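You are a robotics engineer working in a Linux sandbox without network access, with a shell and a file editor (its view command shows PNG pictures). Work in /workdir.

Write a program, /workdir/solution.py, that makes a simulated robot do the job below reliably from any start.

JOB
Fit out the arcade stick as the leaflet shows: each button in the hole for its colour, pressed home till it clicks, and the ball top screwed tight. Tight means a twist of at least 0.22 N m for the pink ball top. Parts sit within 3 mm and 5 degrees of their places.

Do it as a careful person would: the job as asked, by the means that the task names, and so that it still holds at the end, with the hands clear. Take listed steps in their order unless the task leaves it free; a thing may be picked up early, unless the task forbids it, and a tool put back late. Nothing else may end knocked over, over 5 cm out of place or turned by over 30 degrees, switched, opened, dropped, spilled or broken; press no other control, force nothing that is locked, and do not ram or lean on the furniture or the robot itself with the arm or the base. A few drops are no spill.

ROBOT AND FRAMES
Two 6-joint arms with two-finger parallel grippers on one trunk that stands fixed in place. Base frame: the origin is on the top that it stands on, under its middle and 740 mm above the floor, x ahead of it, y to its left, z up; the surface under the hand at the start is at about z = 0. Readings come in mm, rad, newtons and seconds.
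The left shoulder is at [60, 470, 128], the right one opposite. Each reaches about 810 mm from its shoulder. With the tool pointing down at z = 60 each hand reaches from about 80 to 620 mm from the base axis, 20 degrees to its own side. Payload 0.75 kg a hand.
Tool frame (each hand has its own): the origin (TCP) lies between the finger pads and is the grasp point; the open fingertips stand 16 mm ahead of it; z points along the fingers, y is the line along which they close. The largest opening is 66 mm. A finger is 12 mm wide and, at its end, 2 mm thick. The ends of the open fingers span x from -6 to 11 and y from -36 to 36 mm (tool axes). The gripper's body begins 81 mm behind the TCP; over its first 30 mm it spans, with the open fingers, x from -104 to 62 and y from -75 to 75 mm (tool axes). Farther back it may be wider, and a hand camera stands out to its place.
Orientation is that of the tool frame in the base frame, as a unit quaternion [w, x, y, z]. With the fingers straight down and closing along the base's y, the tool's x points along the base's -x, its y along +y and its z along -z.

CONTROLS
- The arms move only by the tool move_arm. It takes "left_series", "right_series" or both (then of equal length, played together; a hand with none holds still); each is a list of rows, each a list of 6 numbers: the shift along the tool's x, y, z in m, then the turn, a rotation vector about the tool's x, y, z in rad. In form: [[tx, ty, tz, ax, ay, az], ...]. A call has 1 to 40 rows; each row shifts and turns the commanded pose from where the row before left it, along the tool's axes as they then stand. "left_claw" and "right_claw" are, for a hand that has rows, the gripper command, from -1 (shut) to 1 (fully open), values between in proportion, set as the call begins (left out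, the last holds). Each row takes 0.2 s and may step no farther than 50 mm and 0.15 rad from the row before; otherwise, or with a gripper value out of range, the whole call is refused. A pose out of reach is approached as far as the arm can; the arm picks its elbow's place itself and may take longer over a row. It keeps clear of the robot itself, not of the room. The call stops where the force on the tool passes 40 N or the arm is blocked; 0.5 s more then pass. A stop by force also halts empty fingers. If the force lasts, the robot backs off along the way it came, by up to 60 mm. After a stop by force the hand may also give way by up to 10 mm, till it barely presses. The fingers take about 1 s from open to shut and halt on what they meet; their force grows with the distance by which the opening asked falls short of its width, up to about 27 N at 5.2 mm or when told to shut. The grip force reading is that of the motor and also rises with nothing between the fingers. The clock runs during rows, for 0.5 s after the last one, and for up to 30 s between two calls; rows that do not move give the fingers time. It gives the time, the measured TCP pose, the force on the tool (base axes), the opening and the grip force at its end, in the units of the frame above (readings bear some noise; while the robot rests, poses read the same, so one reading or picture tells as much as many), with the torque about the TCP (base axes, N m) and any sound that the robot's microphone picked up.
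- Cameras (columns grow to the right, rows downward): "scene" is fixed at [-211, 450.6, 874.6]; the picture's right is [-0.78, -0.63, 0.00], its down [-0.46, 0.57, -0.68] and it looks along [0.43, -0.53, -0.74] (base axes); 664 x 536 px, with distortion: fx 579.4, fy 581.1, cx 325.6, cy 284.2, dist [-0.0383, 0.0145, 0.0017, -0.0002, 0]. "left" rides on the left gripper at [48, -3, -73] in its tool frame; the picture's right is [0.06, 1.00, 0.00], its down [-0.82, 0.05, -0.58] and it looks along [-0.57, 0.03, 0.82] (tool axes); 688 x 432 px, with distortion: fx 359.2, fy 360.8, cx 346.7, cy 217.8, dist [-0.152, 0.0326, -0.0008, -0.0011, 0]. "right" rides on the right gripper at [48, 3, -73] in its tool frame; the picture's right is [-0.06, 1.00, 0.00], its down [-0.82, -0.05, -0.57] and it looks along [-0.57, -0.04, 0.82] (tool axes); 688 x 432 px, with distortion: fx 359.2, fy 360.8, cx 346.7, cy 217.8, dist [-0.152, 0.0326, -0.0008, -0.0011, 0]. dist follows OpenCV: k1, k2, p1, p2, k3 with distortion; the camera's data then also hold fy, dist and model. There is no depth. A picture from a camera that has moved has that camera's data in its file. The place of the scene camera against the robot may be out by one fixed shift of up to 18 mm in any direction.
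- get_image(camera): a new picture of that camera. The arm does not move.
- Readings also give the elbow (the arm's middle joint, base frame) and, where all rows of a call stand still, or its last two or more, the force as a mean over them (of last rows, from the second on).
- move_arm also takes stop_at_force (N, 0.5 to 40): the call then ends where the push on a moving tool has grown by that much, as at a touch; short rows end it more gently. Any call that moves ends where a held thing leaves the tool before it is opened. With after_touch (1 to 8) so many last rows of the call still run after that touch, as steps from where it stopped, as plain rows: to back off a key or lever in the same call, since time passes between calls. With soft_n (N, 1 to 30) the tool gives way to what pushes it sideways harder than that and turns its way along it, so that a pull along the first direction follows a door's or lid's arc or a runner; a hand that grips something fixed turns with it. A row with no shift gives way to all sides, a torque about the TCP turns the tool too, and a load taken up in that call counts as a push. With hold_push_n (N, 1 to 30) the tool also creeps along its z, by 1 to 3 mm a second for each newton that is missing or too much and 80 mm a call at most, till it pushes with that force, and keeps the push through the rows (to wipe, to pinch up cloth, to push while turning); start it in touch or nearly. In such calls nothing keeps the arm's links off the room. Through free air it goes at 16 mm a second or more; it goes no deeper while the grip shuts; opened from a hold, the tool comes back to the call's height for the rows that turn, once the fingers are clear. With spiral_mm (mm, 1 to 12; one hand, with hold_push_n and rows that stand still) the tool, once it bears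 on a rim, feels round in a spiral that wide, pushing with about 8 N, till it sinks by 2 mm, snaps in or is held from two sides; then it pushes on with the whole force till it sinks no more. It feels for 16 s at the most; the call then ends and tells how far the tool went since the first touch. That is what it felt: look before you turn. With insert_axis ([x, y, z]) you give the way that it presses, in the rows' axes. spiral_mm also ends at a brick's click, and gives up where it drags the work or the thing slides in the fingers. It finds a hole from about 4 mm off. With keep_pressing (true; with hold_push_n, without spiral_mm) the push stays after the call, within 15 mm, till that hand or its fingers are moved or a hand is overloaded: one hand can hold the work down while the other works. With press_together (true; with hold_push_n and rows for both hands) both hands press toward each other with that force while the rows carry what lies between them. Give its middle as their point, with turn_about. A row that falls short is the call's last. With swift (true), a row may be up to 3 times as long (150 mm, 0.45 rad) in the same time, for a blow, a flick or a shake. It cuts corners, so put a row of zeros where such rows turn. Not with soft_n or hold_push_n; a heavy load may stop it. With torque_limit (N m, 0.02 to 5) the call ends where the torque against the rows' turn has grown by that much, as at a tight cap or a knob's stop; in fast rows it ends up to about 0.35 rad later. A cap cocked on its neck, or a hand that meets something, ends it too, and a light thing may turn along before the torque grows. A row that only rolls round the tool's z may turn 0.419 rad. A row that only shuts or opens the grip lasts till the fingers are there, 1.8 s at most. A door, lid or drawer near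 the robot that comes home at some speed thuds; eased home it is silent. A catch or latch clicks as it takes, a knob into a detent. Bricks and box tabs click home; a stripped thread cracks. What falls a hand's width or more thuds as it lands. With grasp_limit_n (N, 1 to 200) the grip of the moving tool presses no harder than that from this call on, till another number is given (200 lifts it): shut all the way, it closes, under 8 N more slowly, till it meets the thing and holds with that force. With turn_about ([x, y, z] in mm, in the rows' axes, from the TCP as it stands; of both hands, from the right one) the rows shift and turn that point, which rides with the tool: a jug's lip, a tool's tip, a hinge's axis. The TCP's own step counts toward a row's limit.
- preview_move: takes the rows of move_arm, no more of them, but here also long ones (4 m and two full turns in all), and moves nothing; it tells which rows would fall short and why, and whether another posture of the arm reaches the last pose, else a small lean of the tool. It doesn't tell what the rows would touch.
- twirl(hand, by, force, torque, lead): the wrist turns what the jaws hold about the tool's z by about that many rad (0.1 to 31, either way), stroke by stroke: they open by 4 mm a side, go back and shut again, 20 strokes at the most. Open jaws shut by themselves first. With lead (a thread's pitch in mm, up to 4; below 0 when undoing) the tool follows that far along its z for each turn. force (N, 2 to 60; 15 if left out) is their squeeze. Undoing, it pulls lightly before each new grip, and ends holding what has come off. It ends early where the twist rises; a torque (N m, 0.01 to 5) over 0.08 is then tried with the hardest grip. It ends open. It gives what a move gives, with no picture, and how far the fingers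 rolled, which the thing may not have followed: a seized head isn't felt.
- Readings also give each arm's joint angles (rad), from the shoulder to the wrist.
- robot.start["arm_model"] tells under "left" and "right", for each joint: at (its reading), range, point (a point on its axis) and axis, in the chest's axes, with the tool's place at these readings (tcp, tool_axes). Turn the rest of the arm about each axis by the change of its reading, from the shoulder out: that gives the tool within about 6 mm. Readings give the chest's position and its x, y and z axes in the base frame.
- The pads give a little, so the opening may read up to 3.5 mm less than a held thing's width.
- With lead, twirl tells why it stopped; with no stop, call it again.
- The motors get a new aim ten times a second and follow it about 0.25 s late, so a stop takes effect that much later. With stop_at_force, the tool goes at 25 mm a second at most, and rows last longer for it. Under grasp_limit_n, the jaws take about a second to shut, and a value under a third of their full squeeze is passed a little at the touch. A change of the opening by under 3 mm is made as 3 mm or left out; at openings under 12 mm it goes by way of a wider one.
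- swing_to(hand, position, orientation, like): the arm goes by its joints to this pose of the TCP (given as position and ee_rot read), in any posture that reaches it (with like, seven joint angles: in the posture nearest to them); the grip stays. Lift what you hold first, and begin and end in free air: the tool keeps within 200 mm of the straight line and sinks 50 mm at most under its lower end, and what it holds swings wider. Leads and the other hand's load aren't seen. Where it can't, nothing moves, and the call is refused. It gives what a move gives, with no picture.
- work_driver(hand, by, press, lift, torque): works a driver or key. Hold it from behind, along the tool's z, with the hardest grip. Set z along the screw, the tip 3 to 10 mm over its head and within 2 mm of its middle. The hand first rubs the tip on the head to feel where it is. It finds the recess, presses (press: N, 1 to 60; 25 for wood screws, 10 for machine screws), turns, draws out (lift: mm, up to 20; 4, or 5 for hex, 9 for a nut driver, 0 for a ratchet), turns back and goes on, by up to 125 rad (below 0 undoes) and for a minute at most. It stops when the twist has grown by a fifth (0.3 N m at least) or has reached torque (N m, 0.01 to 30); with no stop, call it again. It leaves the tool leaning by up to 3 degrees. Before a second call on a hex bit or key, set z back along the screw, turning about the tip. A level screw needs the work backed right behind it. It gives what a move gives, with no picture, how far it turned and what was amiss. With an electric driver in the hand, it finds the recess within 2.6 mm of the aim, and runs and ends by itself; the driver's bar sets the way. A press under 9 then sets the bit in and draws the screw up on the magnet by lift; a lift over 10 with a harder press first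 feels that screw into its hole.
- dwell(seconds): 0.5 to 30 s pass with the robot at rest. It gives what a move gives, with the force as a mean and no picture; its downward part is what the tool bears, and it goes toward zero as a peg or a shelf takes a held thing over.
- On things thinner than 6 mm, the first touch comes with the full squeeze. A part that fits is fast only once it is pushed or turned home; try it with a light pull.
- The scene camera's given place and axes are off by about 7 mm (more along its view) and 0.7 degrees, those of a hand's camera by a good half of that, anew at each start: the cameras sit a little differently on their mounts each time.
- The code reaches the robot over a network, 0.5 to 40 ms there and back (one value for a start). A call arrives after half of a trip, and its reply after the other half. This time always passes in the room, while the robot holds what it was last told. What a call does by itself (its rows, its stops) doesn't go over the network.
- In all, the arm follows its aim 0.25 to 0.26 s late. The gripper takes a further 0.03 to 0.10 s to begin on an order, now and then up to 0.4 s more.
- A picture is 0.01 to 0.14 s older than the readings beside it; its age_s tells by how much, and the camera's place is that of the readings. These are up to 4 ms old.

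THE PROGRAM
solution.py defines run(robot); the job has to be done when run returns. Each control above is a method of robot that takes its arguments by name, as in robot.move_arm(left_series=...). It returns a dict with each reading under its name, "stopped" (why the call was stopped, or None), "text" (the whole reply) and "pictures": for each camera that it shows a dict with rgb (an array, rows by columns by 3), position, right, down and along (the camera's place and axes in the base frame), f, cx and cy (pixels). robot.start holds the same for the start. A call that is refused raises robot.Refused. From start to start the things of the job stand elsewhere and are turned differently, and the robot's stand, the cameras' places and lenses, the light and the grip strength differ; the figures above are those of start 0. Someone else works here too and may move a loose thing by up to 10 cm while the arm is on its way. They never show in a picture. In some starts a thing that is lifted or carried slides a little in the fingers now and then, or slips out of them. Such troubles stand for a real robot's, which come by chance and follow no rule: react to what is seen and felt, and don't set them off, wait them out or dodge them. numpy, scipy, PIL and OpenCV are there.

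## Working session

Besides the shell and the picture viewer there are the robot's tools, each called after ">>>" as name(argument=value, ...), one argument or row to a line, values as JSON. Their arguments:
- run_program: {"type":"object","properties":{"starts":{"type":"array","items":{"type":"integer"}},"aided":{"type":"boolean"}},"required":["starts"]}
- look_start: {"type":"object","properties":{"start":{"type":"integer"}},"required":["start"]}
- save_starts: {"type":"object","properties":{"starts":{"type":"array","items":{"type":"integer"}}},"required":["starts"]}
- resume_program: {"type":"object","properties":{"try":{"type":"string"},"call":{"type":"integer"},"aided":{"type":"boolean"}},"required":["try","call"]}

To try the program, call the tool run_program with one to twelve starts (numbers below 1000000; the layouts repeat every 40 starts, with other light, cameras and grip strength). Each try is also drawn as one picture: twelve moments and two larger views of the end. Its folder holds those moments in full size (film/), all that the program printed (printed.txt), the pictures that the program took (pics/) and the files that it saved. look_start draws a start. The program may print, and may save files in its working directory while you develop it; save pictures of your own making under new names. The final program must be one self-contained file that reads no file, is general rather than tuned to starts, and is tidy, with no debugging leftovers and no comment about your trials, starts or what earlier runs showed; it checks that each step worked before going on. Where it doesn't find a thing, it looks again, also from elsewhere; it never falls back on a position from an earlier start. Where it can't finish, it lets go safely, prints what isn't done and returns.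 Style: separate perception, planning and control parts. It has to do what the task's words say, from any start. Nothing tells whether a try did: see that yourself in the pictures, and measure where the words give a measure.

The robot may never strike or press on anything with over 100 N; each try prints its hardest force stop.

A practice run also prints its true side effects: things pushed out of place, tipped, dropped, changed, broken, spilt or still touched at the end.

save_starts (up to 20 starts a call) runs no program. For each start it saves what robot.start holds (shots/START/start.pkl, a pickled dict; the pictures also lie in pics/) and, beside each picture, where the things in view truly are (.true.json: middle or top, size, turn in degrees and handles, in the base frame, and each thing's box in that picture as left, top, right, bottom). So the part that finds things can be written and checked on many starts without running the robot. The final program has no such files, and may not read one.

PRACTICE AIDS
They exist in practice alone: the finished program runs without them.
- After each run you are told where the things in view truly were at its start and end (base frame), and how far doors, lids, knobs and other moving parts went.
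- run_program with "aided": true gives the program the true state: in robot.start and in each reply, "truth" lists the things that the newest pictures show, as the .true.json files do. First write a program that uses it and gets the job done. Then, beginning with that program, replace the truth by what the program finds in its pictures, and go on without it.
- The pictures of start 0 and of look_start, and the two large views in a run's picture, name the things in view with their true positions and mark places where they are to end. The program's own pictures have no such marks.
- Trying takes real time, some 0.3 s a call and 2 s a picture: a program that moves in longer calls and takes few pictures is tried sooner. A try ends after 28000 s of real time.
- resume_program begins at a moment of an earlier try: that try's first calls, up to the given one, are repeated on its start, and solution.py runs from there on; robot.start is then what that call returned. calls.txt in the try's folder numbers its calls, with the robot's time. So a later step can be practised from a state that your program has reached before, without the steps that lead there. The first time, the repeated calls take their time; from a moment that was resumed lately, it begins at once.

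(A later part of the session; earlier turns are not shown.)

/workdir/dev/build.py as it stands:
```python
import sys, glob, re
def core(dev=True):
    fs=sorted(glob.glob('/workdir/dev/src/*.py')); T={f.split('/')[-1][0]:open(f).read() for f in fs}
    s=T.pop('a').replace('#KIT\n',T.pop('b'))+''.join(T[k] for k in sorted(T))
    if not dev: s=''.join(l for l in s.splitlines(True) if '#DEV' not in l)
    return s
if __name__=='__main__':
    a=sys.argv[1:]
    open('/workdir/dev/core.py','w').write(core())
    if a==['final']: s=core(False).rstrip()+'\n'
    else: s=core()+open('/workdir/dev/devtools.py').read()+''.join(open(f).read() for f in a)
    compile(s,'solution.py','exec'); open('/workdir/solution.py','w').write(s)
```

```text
truly, at the end (base frame, mm): arcade stick case middle [290.0, -82.0, 44.0], turned -176.0 degrees; shaft sleeve middle [374.0, -67.0, 66.0], turned -99.0 degrees; dust washer middle [373.0, -67.0, 55.0], turned -98.0 degrees; red arcade button middle [226.0, -55.0, 48.0], turned -49.0 degrees; yellow arcade button middle [265.0, -92.0, 48.0], turned -77.0 degrees; green arcade button middle [229.0, -95.0, 48.0], turned -44.0 degrees; blue arcade button middle [263.0, -52.0, 48.0], turned -37.0 degrees; yellow arcade button middle [299.0, -37.0, 48.0], turned -39.0 degrees; blue arcade button middle [191.0, -91.0, 48.0], turned -54.0 degrees; red arcade button middle [301.0, -77.0, 48.0], turned -67.0 degrees; green arcade button middle [188.0, -51.0, 48.0], turned -52.0 degrees; small white button middle [269.0, -149.0, 48.0], turned -114.0 degrees; small orange button middle [232.0, -152.0, 48.0], turned -90.0 degrees; small white button middle [196.0, -154.0, 48.0], turned -102.0 degrees; pink ball top middle [374.0, -68.0, 95.0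], turned -154.0 degrees; white button tray middle [315.0, -360.0, 6.0], turned -90.0 degrees
w the measured one
[416 778s] stroke to -0.97 33.1 -0.14
[418 780s] centred [ 0.51 -1.25  0.34] lean 0.0
[420 781s] fitted ball top q 0.88 colour 1.00 (array([0.15, 0.04, 0.28]), np.float64(0.0))
[423 786s] centred [-0.2  -0.83  1.58] lean 0.0
[431 793s] tighten [0.05 0.15 0.24 0.29 0.25 0.28 0.34 0.35] [-0.02  0.19 -0.06] 33.0 33.0
Done: all buttons have clicked home and the ball top is tight.
                                                                                                                                                                                                                                                                                                                                                                                                                                                                                                                                                                                                                                                                                                                                                                                                                                                                                                                                                                                                                                                                                                                                                                                                                                                                                                                                                                                                                                                                                                                                                                                                                                                                                                                                                                                                                                                                                                                                                                                    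                                                                                                                                                                                                .

start 186: the program ran to its end; ended at 852 s after 462 calls; force stops 0; side effects: none; picture: runs/041_start186/film.png
truly, at the start (base frame, mm): arcade stick case middle [294.0, -87.0, 44.0], turned -172.0 degrees; shaft sleeve middle [322.0, 161.0, 17.0], turned -78.0 degrees; dust washer middle [307.0, 235.0, 17.0], turned -78.0 degrees; red arcade button middle [300.0, -355.0, 18.0], turned -90.0 degrees; yellow arcade button middle [225.0, -280.0, 18.0], turned -90.0 degrees; green arcade button middle [375.0, -355.0, 18.0], turned -90.0 degrees; blue arcade button middle [225.0, -430.0, 18.0], turned -90.0 degrees; yellow arcade button middle [300.0, -430.0, 18.0], turned -90.0 degrees; blue arcade button middle [375.0, -280.0, 18.0], turned -90.0 degrees; red arcade button middle [225.0, -355.0, 18.0], turned -90.0 degrees; green arcade button middle [300.0, -280.0, 18.0], turned -90.0 degrees; small white button middle [209.0, 215.0, 18.0], turned -78.0 degrees; small orange button middle [224.0, 141.0, 18.0], turned -78.0 degrees; small white button middle [194.0, 288.0, 18.0], turned -78.0 degrees; pink ball top middle [292.0, 308.0, 20.0], turned -78.0 degrees; white button tray middle [315.0, -360.0, 6.0], turned -90.0 degrees
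truly, at the end (base frame, mm): arcade stick case middle [294.0, -90.0, 44.0], turned -173.0 degrees; shaft sleeve middle [378.0, -72.0, 66.0], turned -65.0 degrees; dust washer middle [378.0, -71.0, 55.0], turned -108.0 degrees; red arcade button middle [229.0, -66.0, 48.0], turned -50.0 degrees; yellow arcade button middle [271.0, -102.0, 48.0], turned -80.0 degrees; green arcade button middle [234.0, -106.0, 48.0], turned -45.0 degrees; blue arcade button middle [266.0, -62.0, 48.0], turned -39.0 degrees; yellow arcade button middle [301.0, -45.0, 48.0], turned -42.0 degrees; blue arcade button middle [196.0, -103.0, 48.0], turned -53.0 degrees; red arcade button middle [306.0, -85.0, 48.0], turned -67.0 degrees; green arcade button middle [192.0, -64.0, 48.0], turned -54.0 degrees; small white button middle [277.0, -158.0, 48.0], turned -110.0 degrees; small orange button middle [240.0, -163.0, 48.0], turned -94.0 degrees; small white button middle [204.0, -167.0, 48.0], turned -105.0 degrees; pink ball top middle [378.0, -72.0, 95.0], turned -148.0 degrees; white button tray middle [315.0, -360.0, 6.0], turned -90.0 degrees
 now the measured one
[440 824s] stroke to -1.05 33.1 -0.18
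[442 826s] centred [0.83 0.1  1.3 ] lean 0.0
[444 827s] fitted ball top q 0.92 colour 1.00 (array([0.17, 0.08, 0.12]), np.float64(0.0))
[448 834s] centred [ 1.01  0.65 -0.27] lean 0.0
[456 840s] tighten [0.05 0.17 0.21 0.2  0.26 0.29 0.36 0.36] [-0.03 -0.2  -0.01] 33.0 32.8
Done: all buttons have clicked home and the ball top is tight.
                                                                                                                                                                                                                                                                                                                                                                                                                                                                                                                                                                                                                                                                                                                                                                                                                                                                                                                                                                                                                                                                                                                                                                                                                                                                                                                                                                                                                                                                                                                                                                                                                                                                                                                                                                                                                                                                                                                                                                                                                                                                                                                                              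                                      .

start 187: the program ran to its end; ended at 779 s after 421 calls; force stops 0; side effects: none; picture: runs/041_start187/film.png
truly, at the start (base frame, mm): arcade stick case middle [253.0, -97.0, 44.0], turned -2.0 degrees; shaft sleeve middle [296.0, 109.0, 17.0], turned -97.0 degrees; dust washer middle [305.0, 183.0, 17.0], turned -97.0 degrees; red arcade button middle [295.0, -422.0, 18.0], turned 59.0 degrees; yellow arcade button middle [225.0, -330.0, 18.0], turned -90.0 degrees; green arcade button middle [375.0, -405.0, 18.0], turned -90.0 degrees; blue arcade button middle [225.0, -480.0, 18.0], turned -90.0 degrees; yellow arcade button middle [300.0, -480.0, 18.0], turned -90.0 degrees; blue arcade button middle [375.0, -330.0, 18.0], turned -90.0 degrees; red arcade button middle [225.0, -405.0, 18.0], turned -90.0 degrees; green arcade button middle [300.0, -330.0, 18.0], turned -90.0 degrees; small white button middle [206.0, 196.0, 18.0], turned -97.0 degrees; small orange button middle [196.0, 122.0, 18.0], turned -97.0 degrees; small white button middle [216.0, 271.0, 18.0], turned -97.0 degrees; purple t-shirt middle [592.0, 388.0, 44.0], its own corners (two of the hem, then the upper outer ends) [[498.0, 380.0, 3.0], [602.0, 406.0, 2.0], [511.0, 259.0, 12.0], [523.0, 447.0, 1.0]], the middle of its top edge [702.0, 356.0, 5.0], 12% lying open; white button tray middle [315.0, -410.0, 6.0], turned -90.0 degrees
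truly, at the end (base frame, mm): arcade stick case middle [253.0, -97.0, 44.0], turned -2.0 degrees; shaft sleeve middle [167.0, -102.0, 66.0], turned -138.0 degrees; dust washer middle [167.0, -102.0, 55.0], turned -128.0 degrees; red arcade button middle [241.0, -101.0, 48.0], turned 120.0 degrees; yellow arcade button middle [278.0, -89.0, 48.0], turned -63.0 degrees; green arcade button middle [315.0, -90.0, 48.0], turned -45.0 degrees; blue arcade button middle [352.0, -98.0, 48.0], turned -29.0 degrees; yellow arcade button middle [239.0, -140.0, 48.0], turned -17.0 degrees; blue arcade button middle [277.0, -129.0, 48.0], turned -66.0 degrees; red arcade button middle [314.0, -130.0, 48.0], turned -57.0 degrees; green arcade button middle [350.0, -138.0, 48.0], turned -74.0 degrees; small white button middle [280.0, -32.0, 48.0], turned -104.0 degrees; small orange button middle [317.0, -33.0, 48.0], turned -84.0 degrees; small white button middle [354.0, -35.0, 48.0], turned -78.0 degrees; pink ball top middle [167.0, -102.0, 95.0], turned 176.0 degrees; white button tray middle [315.0, -410.0, 6.0], turned -90.0 degrees
 measured one
[399 751s] stroke to -0.77 32.9 -0.17
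[401 753s] centred [ 0.52 -0.53  2.08] lean 0.0
[403 755s] fitted ball top q 1.00 colour 1.00 (array([-0.22,  0.3 , -0.07]), np.float64(0.0))
[406 760s] centred [0.1  0.   0.75] lean 0.0
[415 767s] tighten [0.05 0.18 0.22 0.23 0.27 0.29 0.31 0.35 0.35] [ 0.05  0.04 -0.01] 32.9 33.2
Done: all buttons have clicked home and the ball top is tight.
                                                                                                                                                                                                                                                                                                                                                                                                                                                                                                                                                                                                                                                                                                                                                                                                                                                                                                                                                                                                                                                                                                                                                                                                                                                                                                                                                                                                                                                                                                                                                                                                                                                                                                                                                                                                                                                                                                                                                                                                                                                                                                                                      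                                              .

start 188: the program ran to its end; ended at 729 s after 398 calls; force stops 0; side effects: none; picture: runs/041_start188/film.png
truly, at the start (base frame, mm): arcade stick case middle [274.0, -49.0, 44.0], turned -171.0 degrees; shaft sleeve middle [312.0, 158.0, 17.0], turned -97.0 degrees; dust washer middle [321.0, 233.0, 17.0], turned -97.0 degrees; red arcade button middle [295.0, -385.0, 18.0], turned -89.0 degrees; yellow arcade button middle [218.0, -311.0, 18.0], turned -89.0 degrees; green arcade button middle [370.0, -383.0, 18.0], turned -89.0 degrees; blue arcade button middle [221.0, -461.0, 18.0], turned -89.0 degrees; yellow arcade button middle [296.0, -460.0, 18.0], turned -89.0 degrees; blue arcade button middle [368.0, -308.0, 18.0], turned -89.0 degrees; red arcade button middle [220.0, -386.0, 18.0], turned -89.0 degrees; green arcade button middle [293.0, -310.0, 18.0], turned -89.0 degrees; small white button middle [221.0, 245.0, 18.0], turned -97.0 degrees; small orange button middle [212.0, 170.0, 18.0], turned -97.0 degrees; small white button middle [230.0, 319.0, 18.0], turned -97.0 degrees; pink ball top middle [329.0, 307.0, 20.0], turned -97.0 degrees; white button tray middle [310.0, -389.0, 6.0], turned -89.0 degrees
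truly, at the end (base frame, mm): arcade stick case middle [274.0, -50.0, 44.0], turned -171.0 degrees; shaft sleeve middle [357.0, -29.0, 66.0], turned -115.0 degrees; dust washer middle [357.0, -28.0, 55.0], turned -116.0 degrees; red arcade button middle [208.0, -29.0, 48.0], turned -36.0 degrees; yellow arcade button middle [279.0, -5.0, 48.0], turned -70.0 degrees; green arcade button middle [214.0, -68.0, 48.0], turned -32.0 degrees; blue arcade button middle [245.0, -23.0, 48.0], turned -26.0 degrees; yellow arcade button middle [251.0, -63.0, 48.0], turned -40.0 degrees; blue arcade button middle [177.0, -67.0, 48.0], turned -44.0 degrees; red arcade button middle [285.0, -44.0, 48.0], turned -56.0 degrees; green arcade button middle [171.0, -27.0, 48.0], turned -48.0 degrees; small white button middle [259.0, -119.0, 48.0], turned -112.0 degrees; small orange button middle [223.0, -124.0, 48.0], turned -94.0 degrees; small white button middle [186.0, -130.0, 48.0], turned -136.0 degrees; pink ball top middle [357.0, -29.0, 95.0], turned 165.0 degrees; white button tray middle [310.0, -389.0, 6.0], turned -89.0 degrees
se is now the measured one
[378 703s] stroke to -0.58 33.3 -0.16
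[380 705s] centred [ 0.28 -0.41  0.69] lean 0.0
[382 706s] fitted ball top q 1.00 colour 1.00 (array([0.12, 0.07, 0.26]), np.float64(0.0))
[385 712s] centred [-0.69  0.45  0.55] lean 0.0
[392 717s] tighten [0.05 0.23 0.26 0.25 0.25 0.34 0.34] [0.   0.22 0.06] 33.0 32.9
Done: all buttons have clicked home and the ball top is tight.
                                                                                                                                                                                                                                                                                                                                                                                                                                                                                                                                                                                                                                                                                                                                                                                                                                                                                                                                                                                                                                                                                                                                                                                                                                                                                                                                                                                                                                                                                                                                                                                                                                                                                                                                                                                                                                                                                                                                                                                                                                                                                                                                                   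                                 .

start 189: the program ran to its end; ended at 757 s after 409 calls; force stops 0; side effects: none; picture: runs/041_start189/film.png
truly, at the start (base frame, mm): arcade stick case middle [257.0, -50.0, 44.0], turned -180.0 degrees; shaft sleeve middle [340.0, 167.0, 17.0], turned -85.0 degrees; dust washer middle [333.0, 242.0, 17.0], turned -85.0 degrees; red arcade button middle [275.0, -362.0, 18.0], turned 88.0 degrees; yellow arcade button middle [217.0, -294.0, 18.0], turned -90.0 degrees; green arcade button middle [367.0, -369.0, 18.0], turned -90.0 degrees; blue arcade button middle [217.0, -444.0, 18.0], turned -90.0 degrees; yellow arcade button middle [292.0, -444.0, 18.0], turned -90.0 degrees; blue arcade button middle [367.0, -294.0, 18.0], turned -90.0 degrees; red arcade button middle [217.0, -369.0, 18.0], turned -90.0 degrees; green arcade button middle [292.0, -294.0, 18.0], turned -90.0 degrees; small white button middle [233.0, 232.0, 18.0], turned -85.0 degrees; small orange button middle [240.0, 157.0, 18.0], turned -85.0 degrees; small white button middle [226.0, 307.0, 18.0], turned -85.0 degrees; pink ball top middle [325.0, 316.0, 20.0], turned -85.0 degrees; white button tray middle [307.0, -374.0, 6.0], turned -90.0 degrees
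truly, at the end (base frame, mm): arcade stick case middle [257.0, -50.0, 44.0], turned -180.0 degrees; shaft sleeve middle [341.0, -42.0, 66.0], turned -106.0 degrees; dust washer middle [341.0, -41.0, 55.0], turned -106.0 degrees; red arcade button middle [195.0, -20.0, 48.0], turned 130.0 degrees; yellow arcade button middle [269.0, -6.0, 48.0], turned -73.0 degrees; green arcade button middle [195.0, -60.0, 48.0], turned -30.0 degrees; blue arcade button middle [232.0, -19.0, 48.0], turned -32.0 degrees; yellow arcade button middle [232.0, -59.0, 48.0], turned 11.0 degrees; blue arcade button middle [158.0, -53.0, 48.0], turned -46.0 degrees; red arcade button middle [269.0, -46.0, 48.0], turned -60.0 degrees; green arcade button middle [158.0, -13.0, 48.0], turned -47.0 degrees; small white button middle [158.0, -117.0, 48.0], turned -99.0 degrees; small orange button middle [195.0, -117.0, 48.0], turned -86.0 degrees; small white button middle [232.0, -116.0, 48.0], turned -113.0 degrees; pink ball top middle [342.0, -42.0, 95.0], turned -163.0 degrees; white button tray middle [307.0, -374.0, 6.0], turned -90.0 degrees
 is now the measured one
[386 726s] stroke to -0.91 33.0 -0.16
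[391 734s] centred [0.33 1.3  1.4 ] lean 0.0
[393 735s] fitted ball top q 0.95 colour 1.00 (array([0.25, 0.05, 0.04]), np.float64(0.0))
[395 738s] centred [0.73 1.09 1.02] lean 0.0
[403 745s] tighten [0.05 0.23 0.23 0.25 0.31 0.32 0.36 0.36] [ 0.17 -0.34  0.09] 33.0 29.4
Done: all buttons have clicked home and the ball top is tight.
                                                                                                                                                                                                                                                                                                                                                                                                                                                                                                                                                                                                                                                                                                                                                                                                                                                                                                                                                                                                                                                                                                                                                                                                                                                                                                                                                                                                                                                                                                                                                                                                                                                                                                                                                                                                                                                                                                                                                                                                                                                                                                                                                 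                                   .

start 190: the program ran to its end; ended at 776 s after 423 calls; force stops 0; side effects: none; picture: runs/041_start190/film.png
truly, at the start (base frame, mm): arcade stick case middle [232.0, -75.0, 44.0], turned -169.0 degrees; shaft sleeve middle [345.0, 155.0, 17.0], turned -81.0 degrees; dust washer middle [333.0, 229.0, 17.0], turned -81.0 degrees; red arcade button middle [357.0, -407.0, 18.0], turned -15.0 degrees; yellow arcade button middle [225.0, -280.0, 18.0], turned -90.0 degrees; green arcade button middle [375.0, -355.0, 18.0], turned -90.0 degrees; blue arcade button middle [225.0, -430.0, 18.0], turned -90.0 degrees; yellow arcade button middle [300.0, -430.0, 18.0], turned -90.0 degrees; blue arcade button middle [375.0, -280.0, 18.0], turned -90.0 degrees; red arcade button middle [225.0, -355.0, 18.0], turned -90.0 degrees; green arcade button middle [300.0, -280.0, 18.0], turned -90.0 degrees; small white button middle [234.0, 213.0, 18.0], turned -81.0 degrees; small orange button middle [246.0, 139.0, 18.0], turned -81.0 degrees; small white button middle [223.0, 288.0, 18.0], turned -81.0 degrees; pink ball top middle [321.0, 303.0, 20.0], turned -81.0 degrees; white button tray middle [315.0, -360.0, 6.0], turned -90.0 degrees
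truly, at the end (base frame, mm): arcade stick case middle [232.0, -76.0, 44.0], turned -169.0 degrees; shaft sleeve middle [314.0, -52.0, 66.0], turned -108.0 degrees; dust washer middle [313.0, -51.0, 55.0], turned -104.0 degrees; red arcade button middle [243.0, -70.0, 48.0], turned 22.0 degrees; yellow arcade button middle [235.0, -31.0, 48.0], turned -74.0 degrees; green arcade button middle [128.0, -58.0, 48.0], turned -29.0 degrees; blue arcade button middle [202.0, -50.0, 48.0], turned -30.0 degrees; yellow arcade button middle [209.0, -90.0, 48.0], turned -33.0 degrees; blue arcade button middle [135.0, -97.0, 48.0], turned -45.0 degrees; red arcade button middle [165.0, -57.0, 48.0], turned -47.0 degrees; green arcade button middle [173.0, -97.0, 48.0], turned -51.0 degrees; small white button middle [148.0, -160.0, 48.0], turned -78.0 degrees; small orange button middle [184.0, -153.0, 48.0], turned -84.0 degrees; small white button middle [220.0, -146.0, 48.0], turned -104.0 degrees; pink ball top middle [314.0, -52.0, 95.0], turned -144.0 degrees; white button tray middle [315.0, -360.0, 6.0], turned -90.0 degrees
the measured one
[401 749s] stroke to -1.20 33.0 -0.18
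[403 751s] centred [0.7  0.31 1.88] lean 0.0
[405 752s] fitted ball top q 0.93 colour 1.00 (array([0.07, 0.02, 0.32]), np.float64(0.0))
[408 758s] centred [-0.06 -0.64  1.76] lean 0.0
[417 764s] tighten [0.05 0.2  0.17 0.26 0.26 0.28 0.31 0.35 0.35] [ 0.11 -0.18  0.39] 33.0 32.8
Done: all buttons have clicked home and the ball top is tight.
                                                                                                                                                                                                                                                                                                                                                                                                                                                                                                                                                                                                                                                                                                                                                                                                                                                                                                                                                                                                                                                                                                                                                                                                                                                                                                                                                                                                                                                                                                                                                                                                                                                                                                                                                                                                                                                                                                                                                                                                                                                                                                                                         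                                           .

start 191: the program ran to its end; ended at 744 s after 418 calls; force stops 0; side effects: none; picture: runs/041_start191/film.png
truly, at the start (base frame, mm): arcade stick case middle [314.0, -56.0, 44.0], turned -92.0 degrees; shaft sleeve middle [327.0, 190.0, 17.0], turned -80.0 degrees; dust washer middle [314.0, 263.0, 17.0], turned -80.0 degrees; red arcade button middle [292.0, -372.0, 18.0], turned -90.0 degrees; yellow arcade button middle [217.0, -297.0, 18.0], turned -90.0 degrees; green arcade button middle [367.0, -373.0, 18.0], turned -90.0 degrees; blue arcade button middle [216.0, -447.0, 18.0], turned -90.0 degrees; yellow arcade button middle [291.0, -447.0, 18.0], turned -90.0 degrees; blue arcade button middle [367.0, -298.0, 18.0], turned -90.0 degrees; red arcade button middle [217.0, -372.0, 18.0], turned -90.0 degrees; green arcade button middle [292.0, -297.0, 18.0], turned -90.0 degrees; small white button middle [215.0, 246.0, 18.0], turned -80.0 degrees; small orange button middle [229.0, 172.0, 18.0], turned -80.0 degrees; small white button middle [202.0, 319.0, 18.0], turned -80.0 degrees; pink ball top middle [300.0, 337.0, 20.0], turned -80.0 degrees; purple t-shirt middle [592.0, 438.0, 44.0], its own corners (two of the hem, then the upper outer ends) [[498.0, 430.0, 3.0], [602.0, 456.0, 2.0], [511.0, 309.0, 12.0], [523.0, 497.0, 1.0]], the middle of its top edge [702.0, 406.0, 5.0], 12% lying open
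truly, at the end (base frame, mm): arcade stick case middle [313.0, -55.0, 44.0], turned -92.0 degrees; shaft sleeve middle [308.0, 30.0, 66.0], turned -95.0 degrees; dust washer middle [307.0, 29.0, 55.0], turned -100.0 degrees; red arcade button middle [281.0, -117.0, 48.0], turned -55.0 degrees; yellow arcade button middle [270.0, -42.0, 48.0], turned -74.0 degrees; green arcade button middle [321.0, -118.0, 48.0], turned -51.0 degrees; blue arcade button middle [282.0, -80.0, 48.0], turned -42.0 degrees; yellow arcade button middle [322.0, -81.0, 48.0], turned -40.0 degrees; blue arcade button middle [313.0, -154.0, 48.0], turned -72.0 degrees; red arcade button middle [310.0, -43.0, 48.0], turned -65.0 degrees; green arcade button middle [273.0, -153.0, 48.0], turned -67.0 degrees; small white button middle [379.0, -82.0, 48.0], turned -112.0 degrees; small orange button middle [378.0, -119.0, 48.0], turned -105.0 degrees; small white button middle [377.0, -156.0, 48.0], turned -125.0 degrees; pink ball top middle [308.0, 30.0, 95.0], turned -179.0 degrees; white button tray middle [307.0, -377.0, 6.0], turned -90.0 degrees
o -0.49 33.6 -0.17
[392 716s] centred [ 0.46 -0.    2.61] lean 0.0
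[394 718s] fitted ball top q 0.95 colour 1.00 (array([-0.05,  0.18,  0.47]), np.float64(0.0))
[397 723s] centred [ 0.86 -1.15  1.04] lean 0.0
[412 734s] tighten [0.05 0.21 0.24 0.27 0.33 0.3  0.31 0.32 0.23 0.3  0.3  0.28 0.3  0.4  0.41] [-1.03 -0.38  0.1 ] 33.0 20.9
Done: all buttons have clicked home and the ball top is tight.
                                                                                                                                                                                                                                                                                                                                                                                                                                                                                                                                                                                                                                                                                                                                                                                                                                                                                                                                                                                                                                                                                                                                                                                                                                                                                                                                                                                                                                                                                                                                                                                                                                                                                                                                                                                                                                                                                                                                                                                                                                                                                                                                                     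                               .

start 192: the program ran to its end; ended at 786 s after 428 calls; force stops 0; side effects: none; picture: runs/041_start192/film.png
truly, at the start (base frame, mm): arcade stick case middle [243.0, -161.0, 44.0], turned -96.0 degrees; shaft sleeve middle [355.0, 65.0, 17.0], turned -90.0 degrees; dust washer middle [355.0, 140.0, 17.0], turned -90.0 degrees; red arcade button middle [284.0, -463.0, 18.0], turned 98.0 degrees; yellow arcade button middle [215.0, -384.0, 18.0], turned -88.0 degrees; green arcade button middle [367.0, -453.0, 18.0], turned -88.0 degrees; blue arcade button middle [220.0, -534.0, 18.0], turned -88.0 degrees; yellow arcade button middle [295.0, -531.0, 18.0], turned -88.0 degrees; blue arcade button middle [365.0, -379.0, 18.0], turned -88.0 degrees; red arcade button middle [217.0, -459.0, 18.0], turned -88.0 degrees; green arcade button middle [290.0, -381.0, 18.0], turned -88.0 degrees; small white button middle [255.0, 140.0, 18.0], turned -90.0 degrees; small orange button middle [255.0, 65.0, 18.0], turned -90.0 degrees; small white button middle [255.0, 215.0, 18.0], turned -90.0 degrees; pink ball top middle [355.0, 215.0, 20.0], turned -90.0 degrees; white button tray middle [307.0, -461.0, 6.0], turned -88.0 degrees
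truly, at the end (base frame, mm): arcade stick case middle [241.0, -162.0, 44.0], turned -95.0 degrees; shaft sleeve middle [240.0, -76.0, 66.0], turned -118.0 degrees; dust washer middle [241.0, -76.0, 55.0], turned -113.0 degrees; red arcade button middle [205.0, -221.0, 48.0], turned 160.0 degrees; yellow arcade button middle [198.0, -146.0, 48.0], turned -51.0 degrees; green arcade button middle [195.0, -257.0, 48.0], turned -37.0 degrees; blue arcade button middle [235.0, -260.0, 48.0], turned -17.0 degrees; yellow arcade button middle [248.0, -187.0, 48.0], turned -20.0 degrees; blue arcade button middle [208.0, -184.0, 48.0], turned -39.0 degrees; red arcade button middle [238.0, -149.0, 48.0], turned -34.0 degrees; green arcade button middle [245.0, -224.0, 48.0], turned -58.0 degrees; small white button middle [298.0, -266.0, 48.0], turned -138.0 degrees; small orange button middle [301.0, -229.0, 48.0], turned -115.0 degrees; small white button middle [305.0, -192.0, 48.0], turned -141.0 degrees; pink ball top middle [240.0, -76.0, 95.0], turned -166.0 degrees; white button tray middle [307.0, -461.0, 6.0], turned -88.0 degrees
easured one
[407 764s] stroke to -1.13 33.4 -0.15
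[409 765s] centred [0.44 0.37 0.03] lean 0.0
[411 766s] fitted ball top q 0.95 colour 1.00 (array([ 0.25,  0.42, -0.1 ]), np.float64(0.0))
[412 768s] centred [1.1  0.87 1.09] lean 0.0
[422 775s] tighten [0.05 0.18 0.19 0.23 0.22 0.27 0.32 0.31 0.34 0.34] [ 0.43 -0.3   0.02] 33.1 26.0
Done: all buttons have clicked home and the ball top is tight.
                                                                                                                                                                                                                                                                                                                                                                                                                                                                                                                                                                                                                                                                                                                                                                                                                                                                                                                                                                                                                                                                                                                                                                                                                                                                                                                                                                                                                                                                                                                                                                                                                                                                                                                                                                                                                                                                                                                                                                                                                                                                                                                                    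                                                .

start 193: the program ran to its end; ended at 744 s after 411 calls; force stops 0; side effects: none; picture: runs/041_start193/film.png
truly, at the start (base frame, mm): arcade stick case middle [315.0, -70.0, 44.0], turned -89.0 degrees; shaft sleeve middle [338.0, 164.0, 17.0], turned -88.0 degrees; dust washer middle [336.0, 239.0, 17.0], turned -88.0 degrees; red arcade button middle [294.0, -366.0, 18.0], turned -89.0 degrees; yellow arcade button middle [217.0, -293.0, 18.0], turned -89.0 degrees; green arcade button middle [369.0, -364.0, 18.0], turned -89.0 degrees; blue arcade button middle [221.0, -443.0, 18.0], turned -89.0 degrees; yellow arcade button middle [296.0, -441.0, 18.0], turned -89.0 degrees; blue arcade button middle [367.0, -289.0, 18.0], turned -89.0 degrees; red arcade button middle [219.0, -368.0, 18.0], turned -89.0 degrees; green arcade button middle [292.0, -291.0, 18.0], turned -89.0 degrees; small white button middle [236.0, 235.0, 18.0], turned -88.0 degrees; small orange button middle [238.0, 160.0, 18.0], turned -88.0 degrees; small white button middle [233.0, 310.0, 18.0], turned -88.0 degrees; pink ball top middle [333.0, 314.0, 20.0], turned -88.0 degrees; purple t-shirt middle [592.0, 438.0, 44.0], its own corners (two of the hem, then the upper outer ends) [[498.0, 430.0, 3.0], [602.0, 456.0, 2.0], [511.0, 309.0, 12.0], [523.0, 497.0, 1.0]], the middle of its top edge [702.0, 406.0, 5.0], 12% lying open
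truly, at the end (base frame, mm): arcade stick case middle [315.0, -70.0, 44.0], turned -89.0 degrees; shaft sleeve middle [305.0, 15.0, 66.0], turned -114.0 degrees; dust washer middle [305.0, 14.0, 55.0], turned -111.0 degrees; red arcade button middle [311.0, -58.0, 48.0], turned -55.0 degrees; yellow arcade button middle [325.0, -95.0, 48.0], turned -83.0 degrees; green arcade button middle [326.0, -132.0, 48.0], turned -53.0 degrees; blue arcade button middle [285.0, -96.0, 48.0], turned -41.0 degrees; yellow arcade button middle [271.0, -59.0, 48.0], turned -33.0 degrees; blue arcade button middle [320.0, -169.0, 48.0], turned -74.0 degrees; red arcade button middle [286.0, -133.0, 48.0], turned -67.0 degrees; green arcade button middle [280.0, -170.0, 48.0], turned -70.0 degrees; small white button middle [383.0, -167.0, 48.0], turned -125.0 degrees; small orange button middle [383.0, -130.0, 48.0], turned -123.0 degrees; small white button middle [382.0, -93.0, 48.0], turned -133.0 degrees; pink ball top middle [305.0, 15.0, 95.0], turned -166.0 degrees; white button tray middle [309.0, -370.0, 6.0], turned -89.0 degrees
 is now the measured one
[391 721s] stroke to -0.93 33.1 -0.2
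[393 722s] centred [-0.69 -0.2   0.96] lean 0.0
[395 724s] fitted ball top q 0.95 colour 1.00 (array([-0.08,  0.08,  0.29]), np.float64(0.0))
[398 729s] centred [0.36 0.5  0.67] lean 0.0
[405 735s] tighten [0.05 0.19 0.18 0.24 0.27 0.36 0.35] [ 0.11 -0.01 -0.09] 33.1 27.0
Done: all buttons have clicked home and the ball top is tight.
                                                                                                                                                                                                                                                                                                                                                                                                                                                                                                                                                                                                                                                                                                                                                                                                                                                                                                                                                                                                                                                                                                                                                                                                                                                                                                                                                                                                                                                                                                                                                                                                                                                                                                                                                                                                                                                                                                                                                                                                                                                                                                                                                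                                    .

start 194: the program ran to its end; ended at 727 s after 397 calls; force stops 0; side effects: none; picture: runs/041_start194/film.png
truly, at the start (base frame, mm): arcade stick case middle [302.0, -59.0, 44.0], turned 85.0 degrees; shaft sleeve middle [303.0, 177.0, 17.0], turned -98.0 degrees; dust washer middle [314.0, 251.0, 17.0], turned -98.0 degrees; red arcade button middle [317.0, -341.0, 18.0], turned 87.0 degrees; yellow arcade button middle [225.0, -278.0, 18.0], turned -90.0 degrees; green arcade button middle [375.0, -353.0, 18.0], turned -90.0 degrees; blue arcade button middle [224.0, -428.0, 18.0], turned -90.0 degrees; yellow arcade button middle [299.0, -428.0, 18.0], turned -90.0 degrees; blue arcade button middle [375.0, -278.0, 18.0], turned -90.0 degrees; red arcade button middle [225.0, -353.0, 18.0], turned -90.0 degrees; green arcade button middle [300.0, -278.0, 18.0], turned -90.0 degrees; small white button middle [215.0, 265.0, 18.0], turned -98.0 degrees; small orange button middle [204.0, 191.0, 18.0], turned -98.0 degrees; small white button middle [226.0, 339.0, 18.0], turned -98.0 degrees; pink ball top middle [325.0, 325.0, 20.0], turned -98.0 degrees; white button tray middle [315.0, -358.0, 6.0], turned -90.0 degrees
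truly, at the end (base frame, mm): arcade stick case middle [214.0, -35.0, 44.0], turned 71.0 degrees; shaft sleeve middle [194.0, -118.0, 66.0], turned -139.0 degrees; dust washer middle [193.0, -117.0, 55.0], turned -138.0 degrees; red arcade button middle [263.0, 14.0, 48.0], turned 127.0 degrees; yellow arcade button middle [213.0, -8.0, 48.0], turned -70.0 degrees; green arcade button middle [225.0, 27.0, 48.0], turned -38.0 degrees; blue arcade button middle [251.0, -21.0, 48.0], turned -38.0 degrees; yellow arcade button middle [251.0, -61.0, 48.0], turned -36.0 degrees; blue arcade button middle [244.0, 59.0, 48.0], turned -53.0 degrees; red arcade button middle [214.0, -48.0, 48.0], turned -54.0 degrees; green arcade button middle [282.0, 46.0, 48.0], turned -60.0 degrees; small white button middle [159.0, 10.0, 48.0], turned -124.0 degrees; small orange button middle [171.0, 45.0, 48.0], turned -108.0 degrees; small white button middle [183.0, 80.0, 48.0], turned -132.0 degrees; pink ball top middle [194.0, -118.0, 95.0], turned 143.0 degrees; white button tray middle [315.0, -358.0, 6.0], turned -90.0 degrees
he measured one
[378 705s] stroke to -0.77 33.3 -0.17
[380 707s] centred [-0.6   0.33  0.33] lean 0.0
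[382 708s] fitted ball top q 0.97 colour 0.88 (array([-0.28,  0.04, -0.07]), np.float64(0.0))
[383 710s] centred [-0.3   0.99  1.43] lean 0.0
[391 716s] tighten [0.05 0.13 0.2  0.25 0.29 0.29 0.34 0.38] [ 0.12 -0.12  0.02] 33.0 33.3
Done: all buttons have clicked home and the ball top is tight.
                                                                                                                                                                                                                                                                                                                                                                                                                                                                                                                                                                                                                                                                                                                                                                                                                                                                                                                                                                                                                                                                                                                                                                                                                                                                                                                                                                                                                                                                                                                                                                                                                                                                                                                                                                                                                                                                                                                                                                                                                                                                                                                                                                                    .
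```

```bash
cd /workdir && python3 dev/sm.py 041 | cut -c1-220 | head -60; python3 dev/build.py final && python3 dev/lint.py; cmp solution.py dev/final_040.py && echo same; wc -l solution.py
```

```text
== 041_start183
[41 94s] press 17 [-0.64 0.88 1.66] [-2.1 6.3 12.5] 1 <small white button 0 lef>
[60 136s] carried in hand [ 3.08 0.11 28.18] [ 0.11 -0.41] q 0.95 gap 25.8 <small orange button 1 ri>
Trouble: the small white button is not where it was 
Trouble: the small white button is not where it was 
[431 808s] tighten ..9 0.36 0.4 ] [-0.19 -0.08 0.02] 33.0 30.1 <ball top None left 0.0 N>
Done 
== 041_start184
[41 90s] press 17 [-0.39 0.34 -0.13] [ 0. -2.7 22. ] 1 <small white button 0 lef>
[276 506s] sunk [-0.14 0.43 -1.68] tilt 0.6 in hand [ 5.61 -0.03 24.9 ] [-8.63 0.08] q 0.98 (175, 175) [ 3.2 -12.2 0.8] <shaft sleeve None left 1>
[415 750s] tighten ..8 0.34 0.37] [-0.2 0.37 0.02] 33.3 21.4 <ball top None right 0.0 >
Done 
== 041_start185
[58 130s] carried in hand [ 9.33 0.23 28.49] [-18.59 -0.69] q 0.95 gap 25.8 <small orange button 1 ri>
[307 579s] fitted shaft sleeve q 0.67 colour 1.00 (([-0.09, -0.19, -1.08]), (0.4)) <shaft sleeve None right >
[324 614s] sunk [ 0.29 -0.38 -1.62] tilt 0.6 in hand [ 2.88 0.1 14.7 ] [-19.55 -0.16] q 1.00 (122, 122) [ 6.6 -9.8 1.4] <dust washer None left 20>
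[431 793s] tighten ..8 0.34 0.35] [-0.02 0.19 -0.06] 33.0 33.0 <ball top None right 0.0 >
Done 
== 041_start186
[61 136s] carried in hand [ 8.18 -0.24 28.47] [-18.67 0.58] q 0.98 gap 25.7 <small orange button 1 ri>
Trouble: the fingers did not get down beside the shaft sleeve 
[456 840s] tighten ..9 0.36 0.36] [-0.03 -0.2 -0.01] 33.0 32.8 <ball top None right 0.0 >
Done 
== 041_start187
[51 117s] carried in hand [ 6.06 0.02 31.72] [-13.61 0.39] q 0.86 gap 25.9 <small orange button 1 le>
[74 159s] carried in hand [ 6.74 -0.12 32.39] [-13.84 0.54] q 0.84 gap 25.5 <small white button 2 lef>
[83 174s] sunk [ 0.98 -1.22 -0.33] tilt 0.5 in hand [ 6.53 -0.08 31.96] [-9.58 0.3 ] q 1.00 (140, 146) [ 1.7 -4.1 -1.2] <small white button 2 lef>
[293 551s] carried in hand [ 5.43 -0.03 12.29] [-8.42 2.25] q 0.77 gap 36.6 <dust washer None left 10>
[305 572s] sunk [ 0.6 -3.32 -0.77] tilt 0.6 in hand [ 5.42 0.02 12.98] [-9.15 1.25] q 0.77 (207, 212) [-0.8 12. 0.7] <dust washer None left 10>
[415 767s] tighten ..1 0.35 0.35] [ 0.05 0.04 -0.01] 32.9 33.2 <ball top None right 0.0 >
Done 
== 041_start188
[63 133s] press 17 [0.11 0.99 1.38] [-1.9 8.7 12.1] 1 <small orange button 1 le>
[392 717s] tighten ..5 0.34 0.34] [0. 0.22 0.06] 33.0 32.9 <ball top None right 10.0>
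Done 
== 041_start189
[27 75s] carried in hand [ 9.98 0.3 31.15] [-22.54 -0.6 ] q 0.78 gap 25.8 <small white button 0 lef>
[37 90s] fitted small white button q 0.97 colour 0.75 (([-0.14, 0.7 , 12.26]), (6.2)) <small white button 0 lef>
[60 130s] fitted small orange button q 0.74 colour 1.00 (([-0.23, 0.44, 12.12]), (2.9)) <small orange button 1 le>
[87 181s] press 17 [0.9 0.97 0.58] [-0.1 -3.9 16.8] 1 <small white button 2 lef>
[111 230s] hover yellow button [ 390.9 -421.7 4.5] q0.98 moved [95.68 24.54 1.18] <yellow button 4 right 0.>
[403 745s] tighten ..2 0.36 0.36] [ 0.17 -0.34 0.09] 33.0 29.4 <ball top None right 0.0 >
Done 
== 041_start190
[59 135s] carried in hand [ 5.81 -0.06 26.16] [-18.1 -0.07] q 0.99 gap 25.7 <small orange button 1 ri>
[311 589s] sunk [ 0.14 -0.1 -1.78] tilt 0.4 in hand [ 2.69 0.07 13.97] [-10.63 -0.39] q 0.97 (121, 122) [ 5.2 -8.7 -1.4] <dust washer None left 10>
[417 764s] tighten ..1 0.35 0.35] [ 0.11 -0.18 0.39] 33.0 32.8 <ball top None right 0.0 >
Done 
== 041_start191
[412 734s] tighten ..3 0.4 0.41] [-1.03 -0.38 0.1 ] 33.0 20.9 <ball top None left 0.0 N>
Done 
== 041_start192
Trouble: the shaft sleeve is not where it was 
[422 775s] tighten ..1 0.34 0.34] [ 0.43 -0.3 0.02] 33.1 26.0 <ball top None right 0.0 >
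Done 
== 041_start193
[37 93s] carried in hand [ 2.42 -0.28 28.01] [0.05 0.74] q 0.84 gap 25.9 <small white button 0 rig>
[405 735s] tighten ..7 0.36 0.35] [ 0.11 -0.01 -0.09] 33.1 27.0 <ball top None left 0.0 N>
Done 
== 041_start194
2310 lines; long: []
unused ['run']
unknown set()
same
2309 solution.py
```

```bash
cd /workdir && grep -n -i -E "debug|#DEV|trial|earlier run|start [0-9]|truth|open\(|pickle|imwrite|np\.save|TODO|log\(" solution.py | head -20; grep -n "print(" solution.py; sed -n 1,60p solution.py
```

```text
467:    shade = np.log(picture.grey + 10)
755:    contrast = np.log(sample(picture.grey, outer).min(axis=1) / sample(picture.grey, inner).mean(axis=1) + 1e-6)
766:    blueish, reddish = np.log(blue / green), np.abs(np.log(red / green))
2292:                print("Trouble:", trouble)
2305:        print("Not done, as %s: %s." % (trouble, ", ".join(kind.name for kind, _ in steps)))
2307:        print("Not done: the hands could not be taken clear.")
2309:        print("Done: all buttons have clicked home and the ball top is tight.")
"""Fit out the arcade stick: eleven buttons, shaft sleeve, dust washer and ball top.

Lengths are in mm and angles in rad. A pose is a 4 x 4 matrix.
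The file has six parts: the kit, geometry, perception, planning, control, and the job that strings them together.
"""
import re
from dataclasses import dataclass, replace
from functools import cached_property

import cv2
import numpy as np
from scipy.ndimage import map_coordinates
from scipy.spatial.transform import Rotation

HANDS = ("left", "right")
UP = np.array([0.0, 0.0, 1.0])
FULL_OPENING = 66.0
TABLE_MIDDLE = np.array([280.0, 0.0, 0.0])  # of the space in front of the robot, where searches begin


# =====================================================================================
# The kit
# =====================================================================================

# The case's frame lies in the middle of its panel: x from the lever to the buttons, y to the back.
PANEL_HEIGHT = 54.0
PANEL_HALF = np.array([129.0, 95.0])
CASE_HALF = np.array([140.0, 96.0])
HOLES = np.array([[25, 66, 11.85], [62, 66, 11.85], [99, 66, 11.85],
                  [-12, -4, 14.85], [25, 9, 14.85], [62, 9, 14.85], [99, 2, 14.85],
                  [-12, -44, 14.85], [25, -31, 14.85], [62, -31, 14.85], [99, -38, 14.85]])
HOLE_PLACES = HOLES * [1, 1, 0]
NEST = HOLE_PLACES[[4, 5, 8, 9]].mean(axis=0)  # between these four buttons the ball top cannot roll
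SHAFT = np.array([-85.0, -8.0, 0.0])
RING_RADIUS = 37.3
STRIPES = (-68.5, -75.4, -81.8)
TRAY_HEIGHT = 4.0
PEG_HEIGHT = 16.0  # the washer waits on a peg
BUTTON_DEPTH = 20.0  # of a seated button's foot under the panel
STEADY_TILT = 0.25  # a part that is let go with less tilt comes to stand


@dataclass(eq=False)
class Shape:
    """A turned part. Its frame lies in the middle of its foot, with z along its axis."""
    profile: np.ndarray  # radius and height, from the foot's middle round to the top's middle
    rim: float  # the height of the widest circle that shows from above
    grip: tuple = ()  # the height at which it is gripped, and x and z of that point in the tool frame
    marks: tuple = ()  # radius and height of circles on top that are dark within
    dome: float = np.inf  # above this height its outline does not show clearly
    creases: tuple = ()  # the corners of the profile that also show inside its outline
    spacing: float = 2.5  # of the points along its sides

    @property
    def radius(self):
        return self.profile[:, 0].max()

    @property
    def height(self):
        return self.profile[-1, 1]
```

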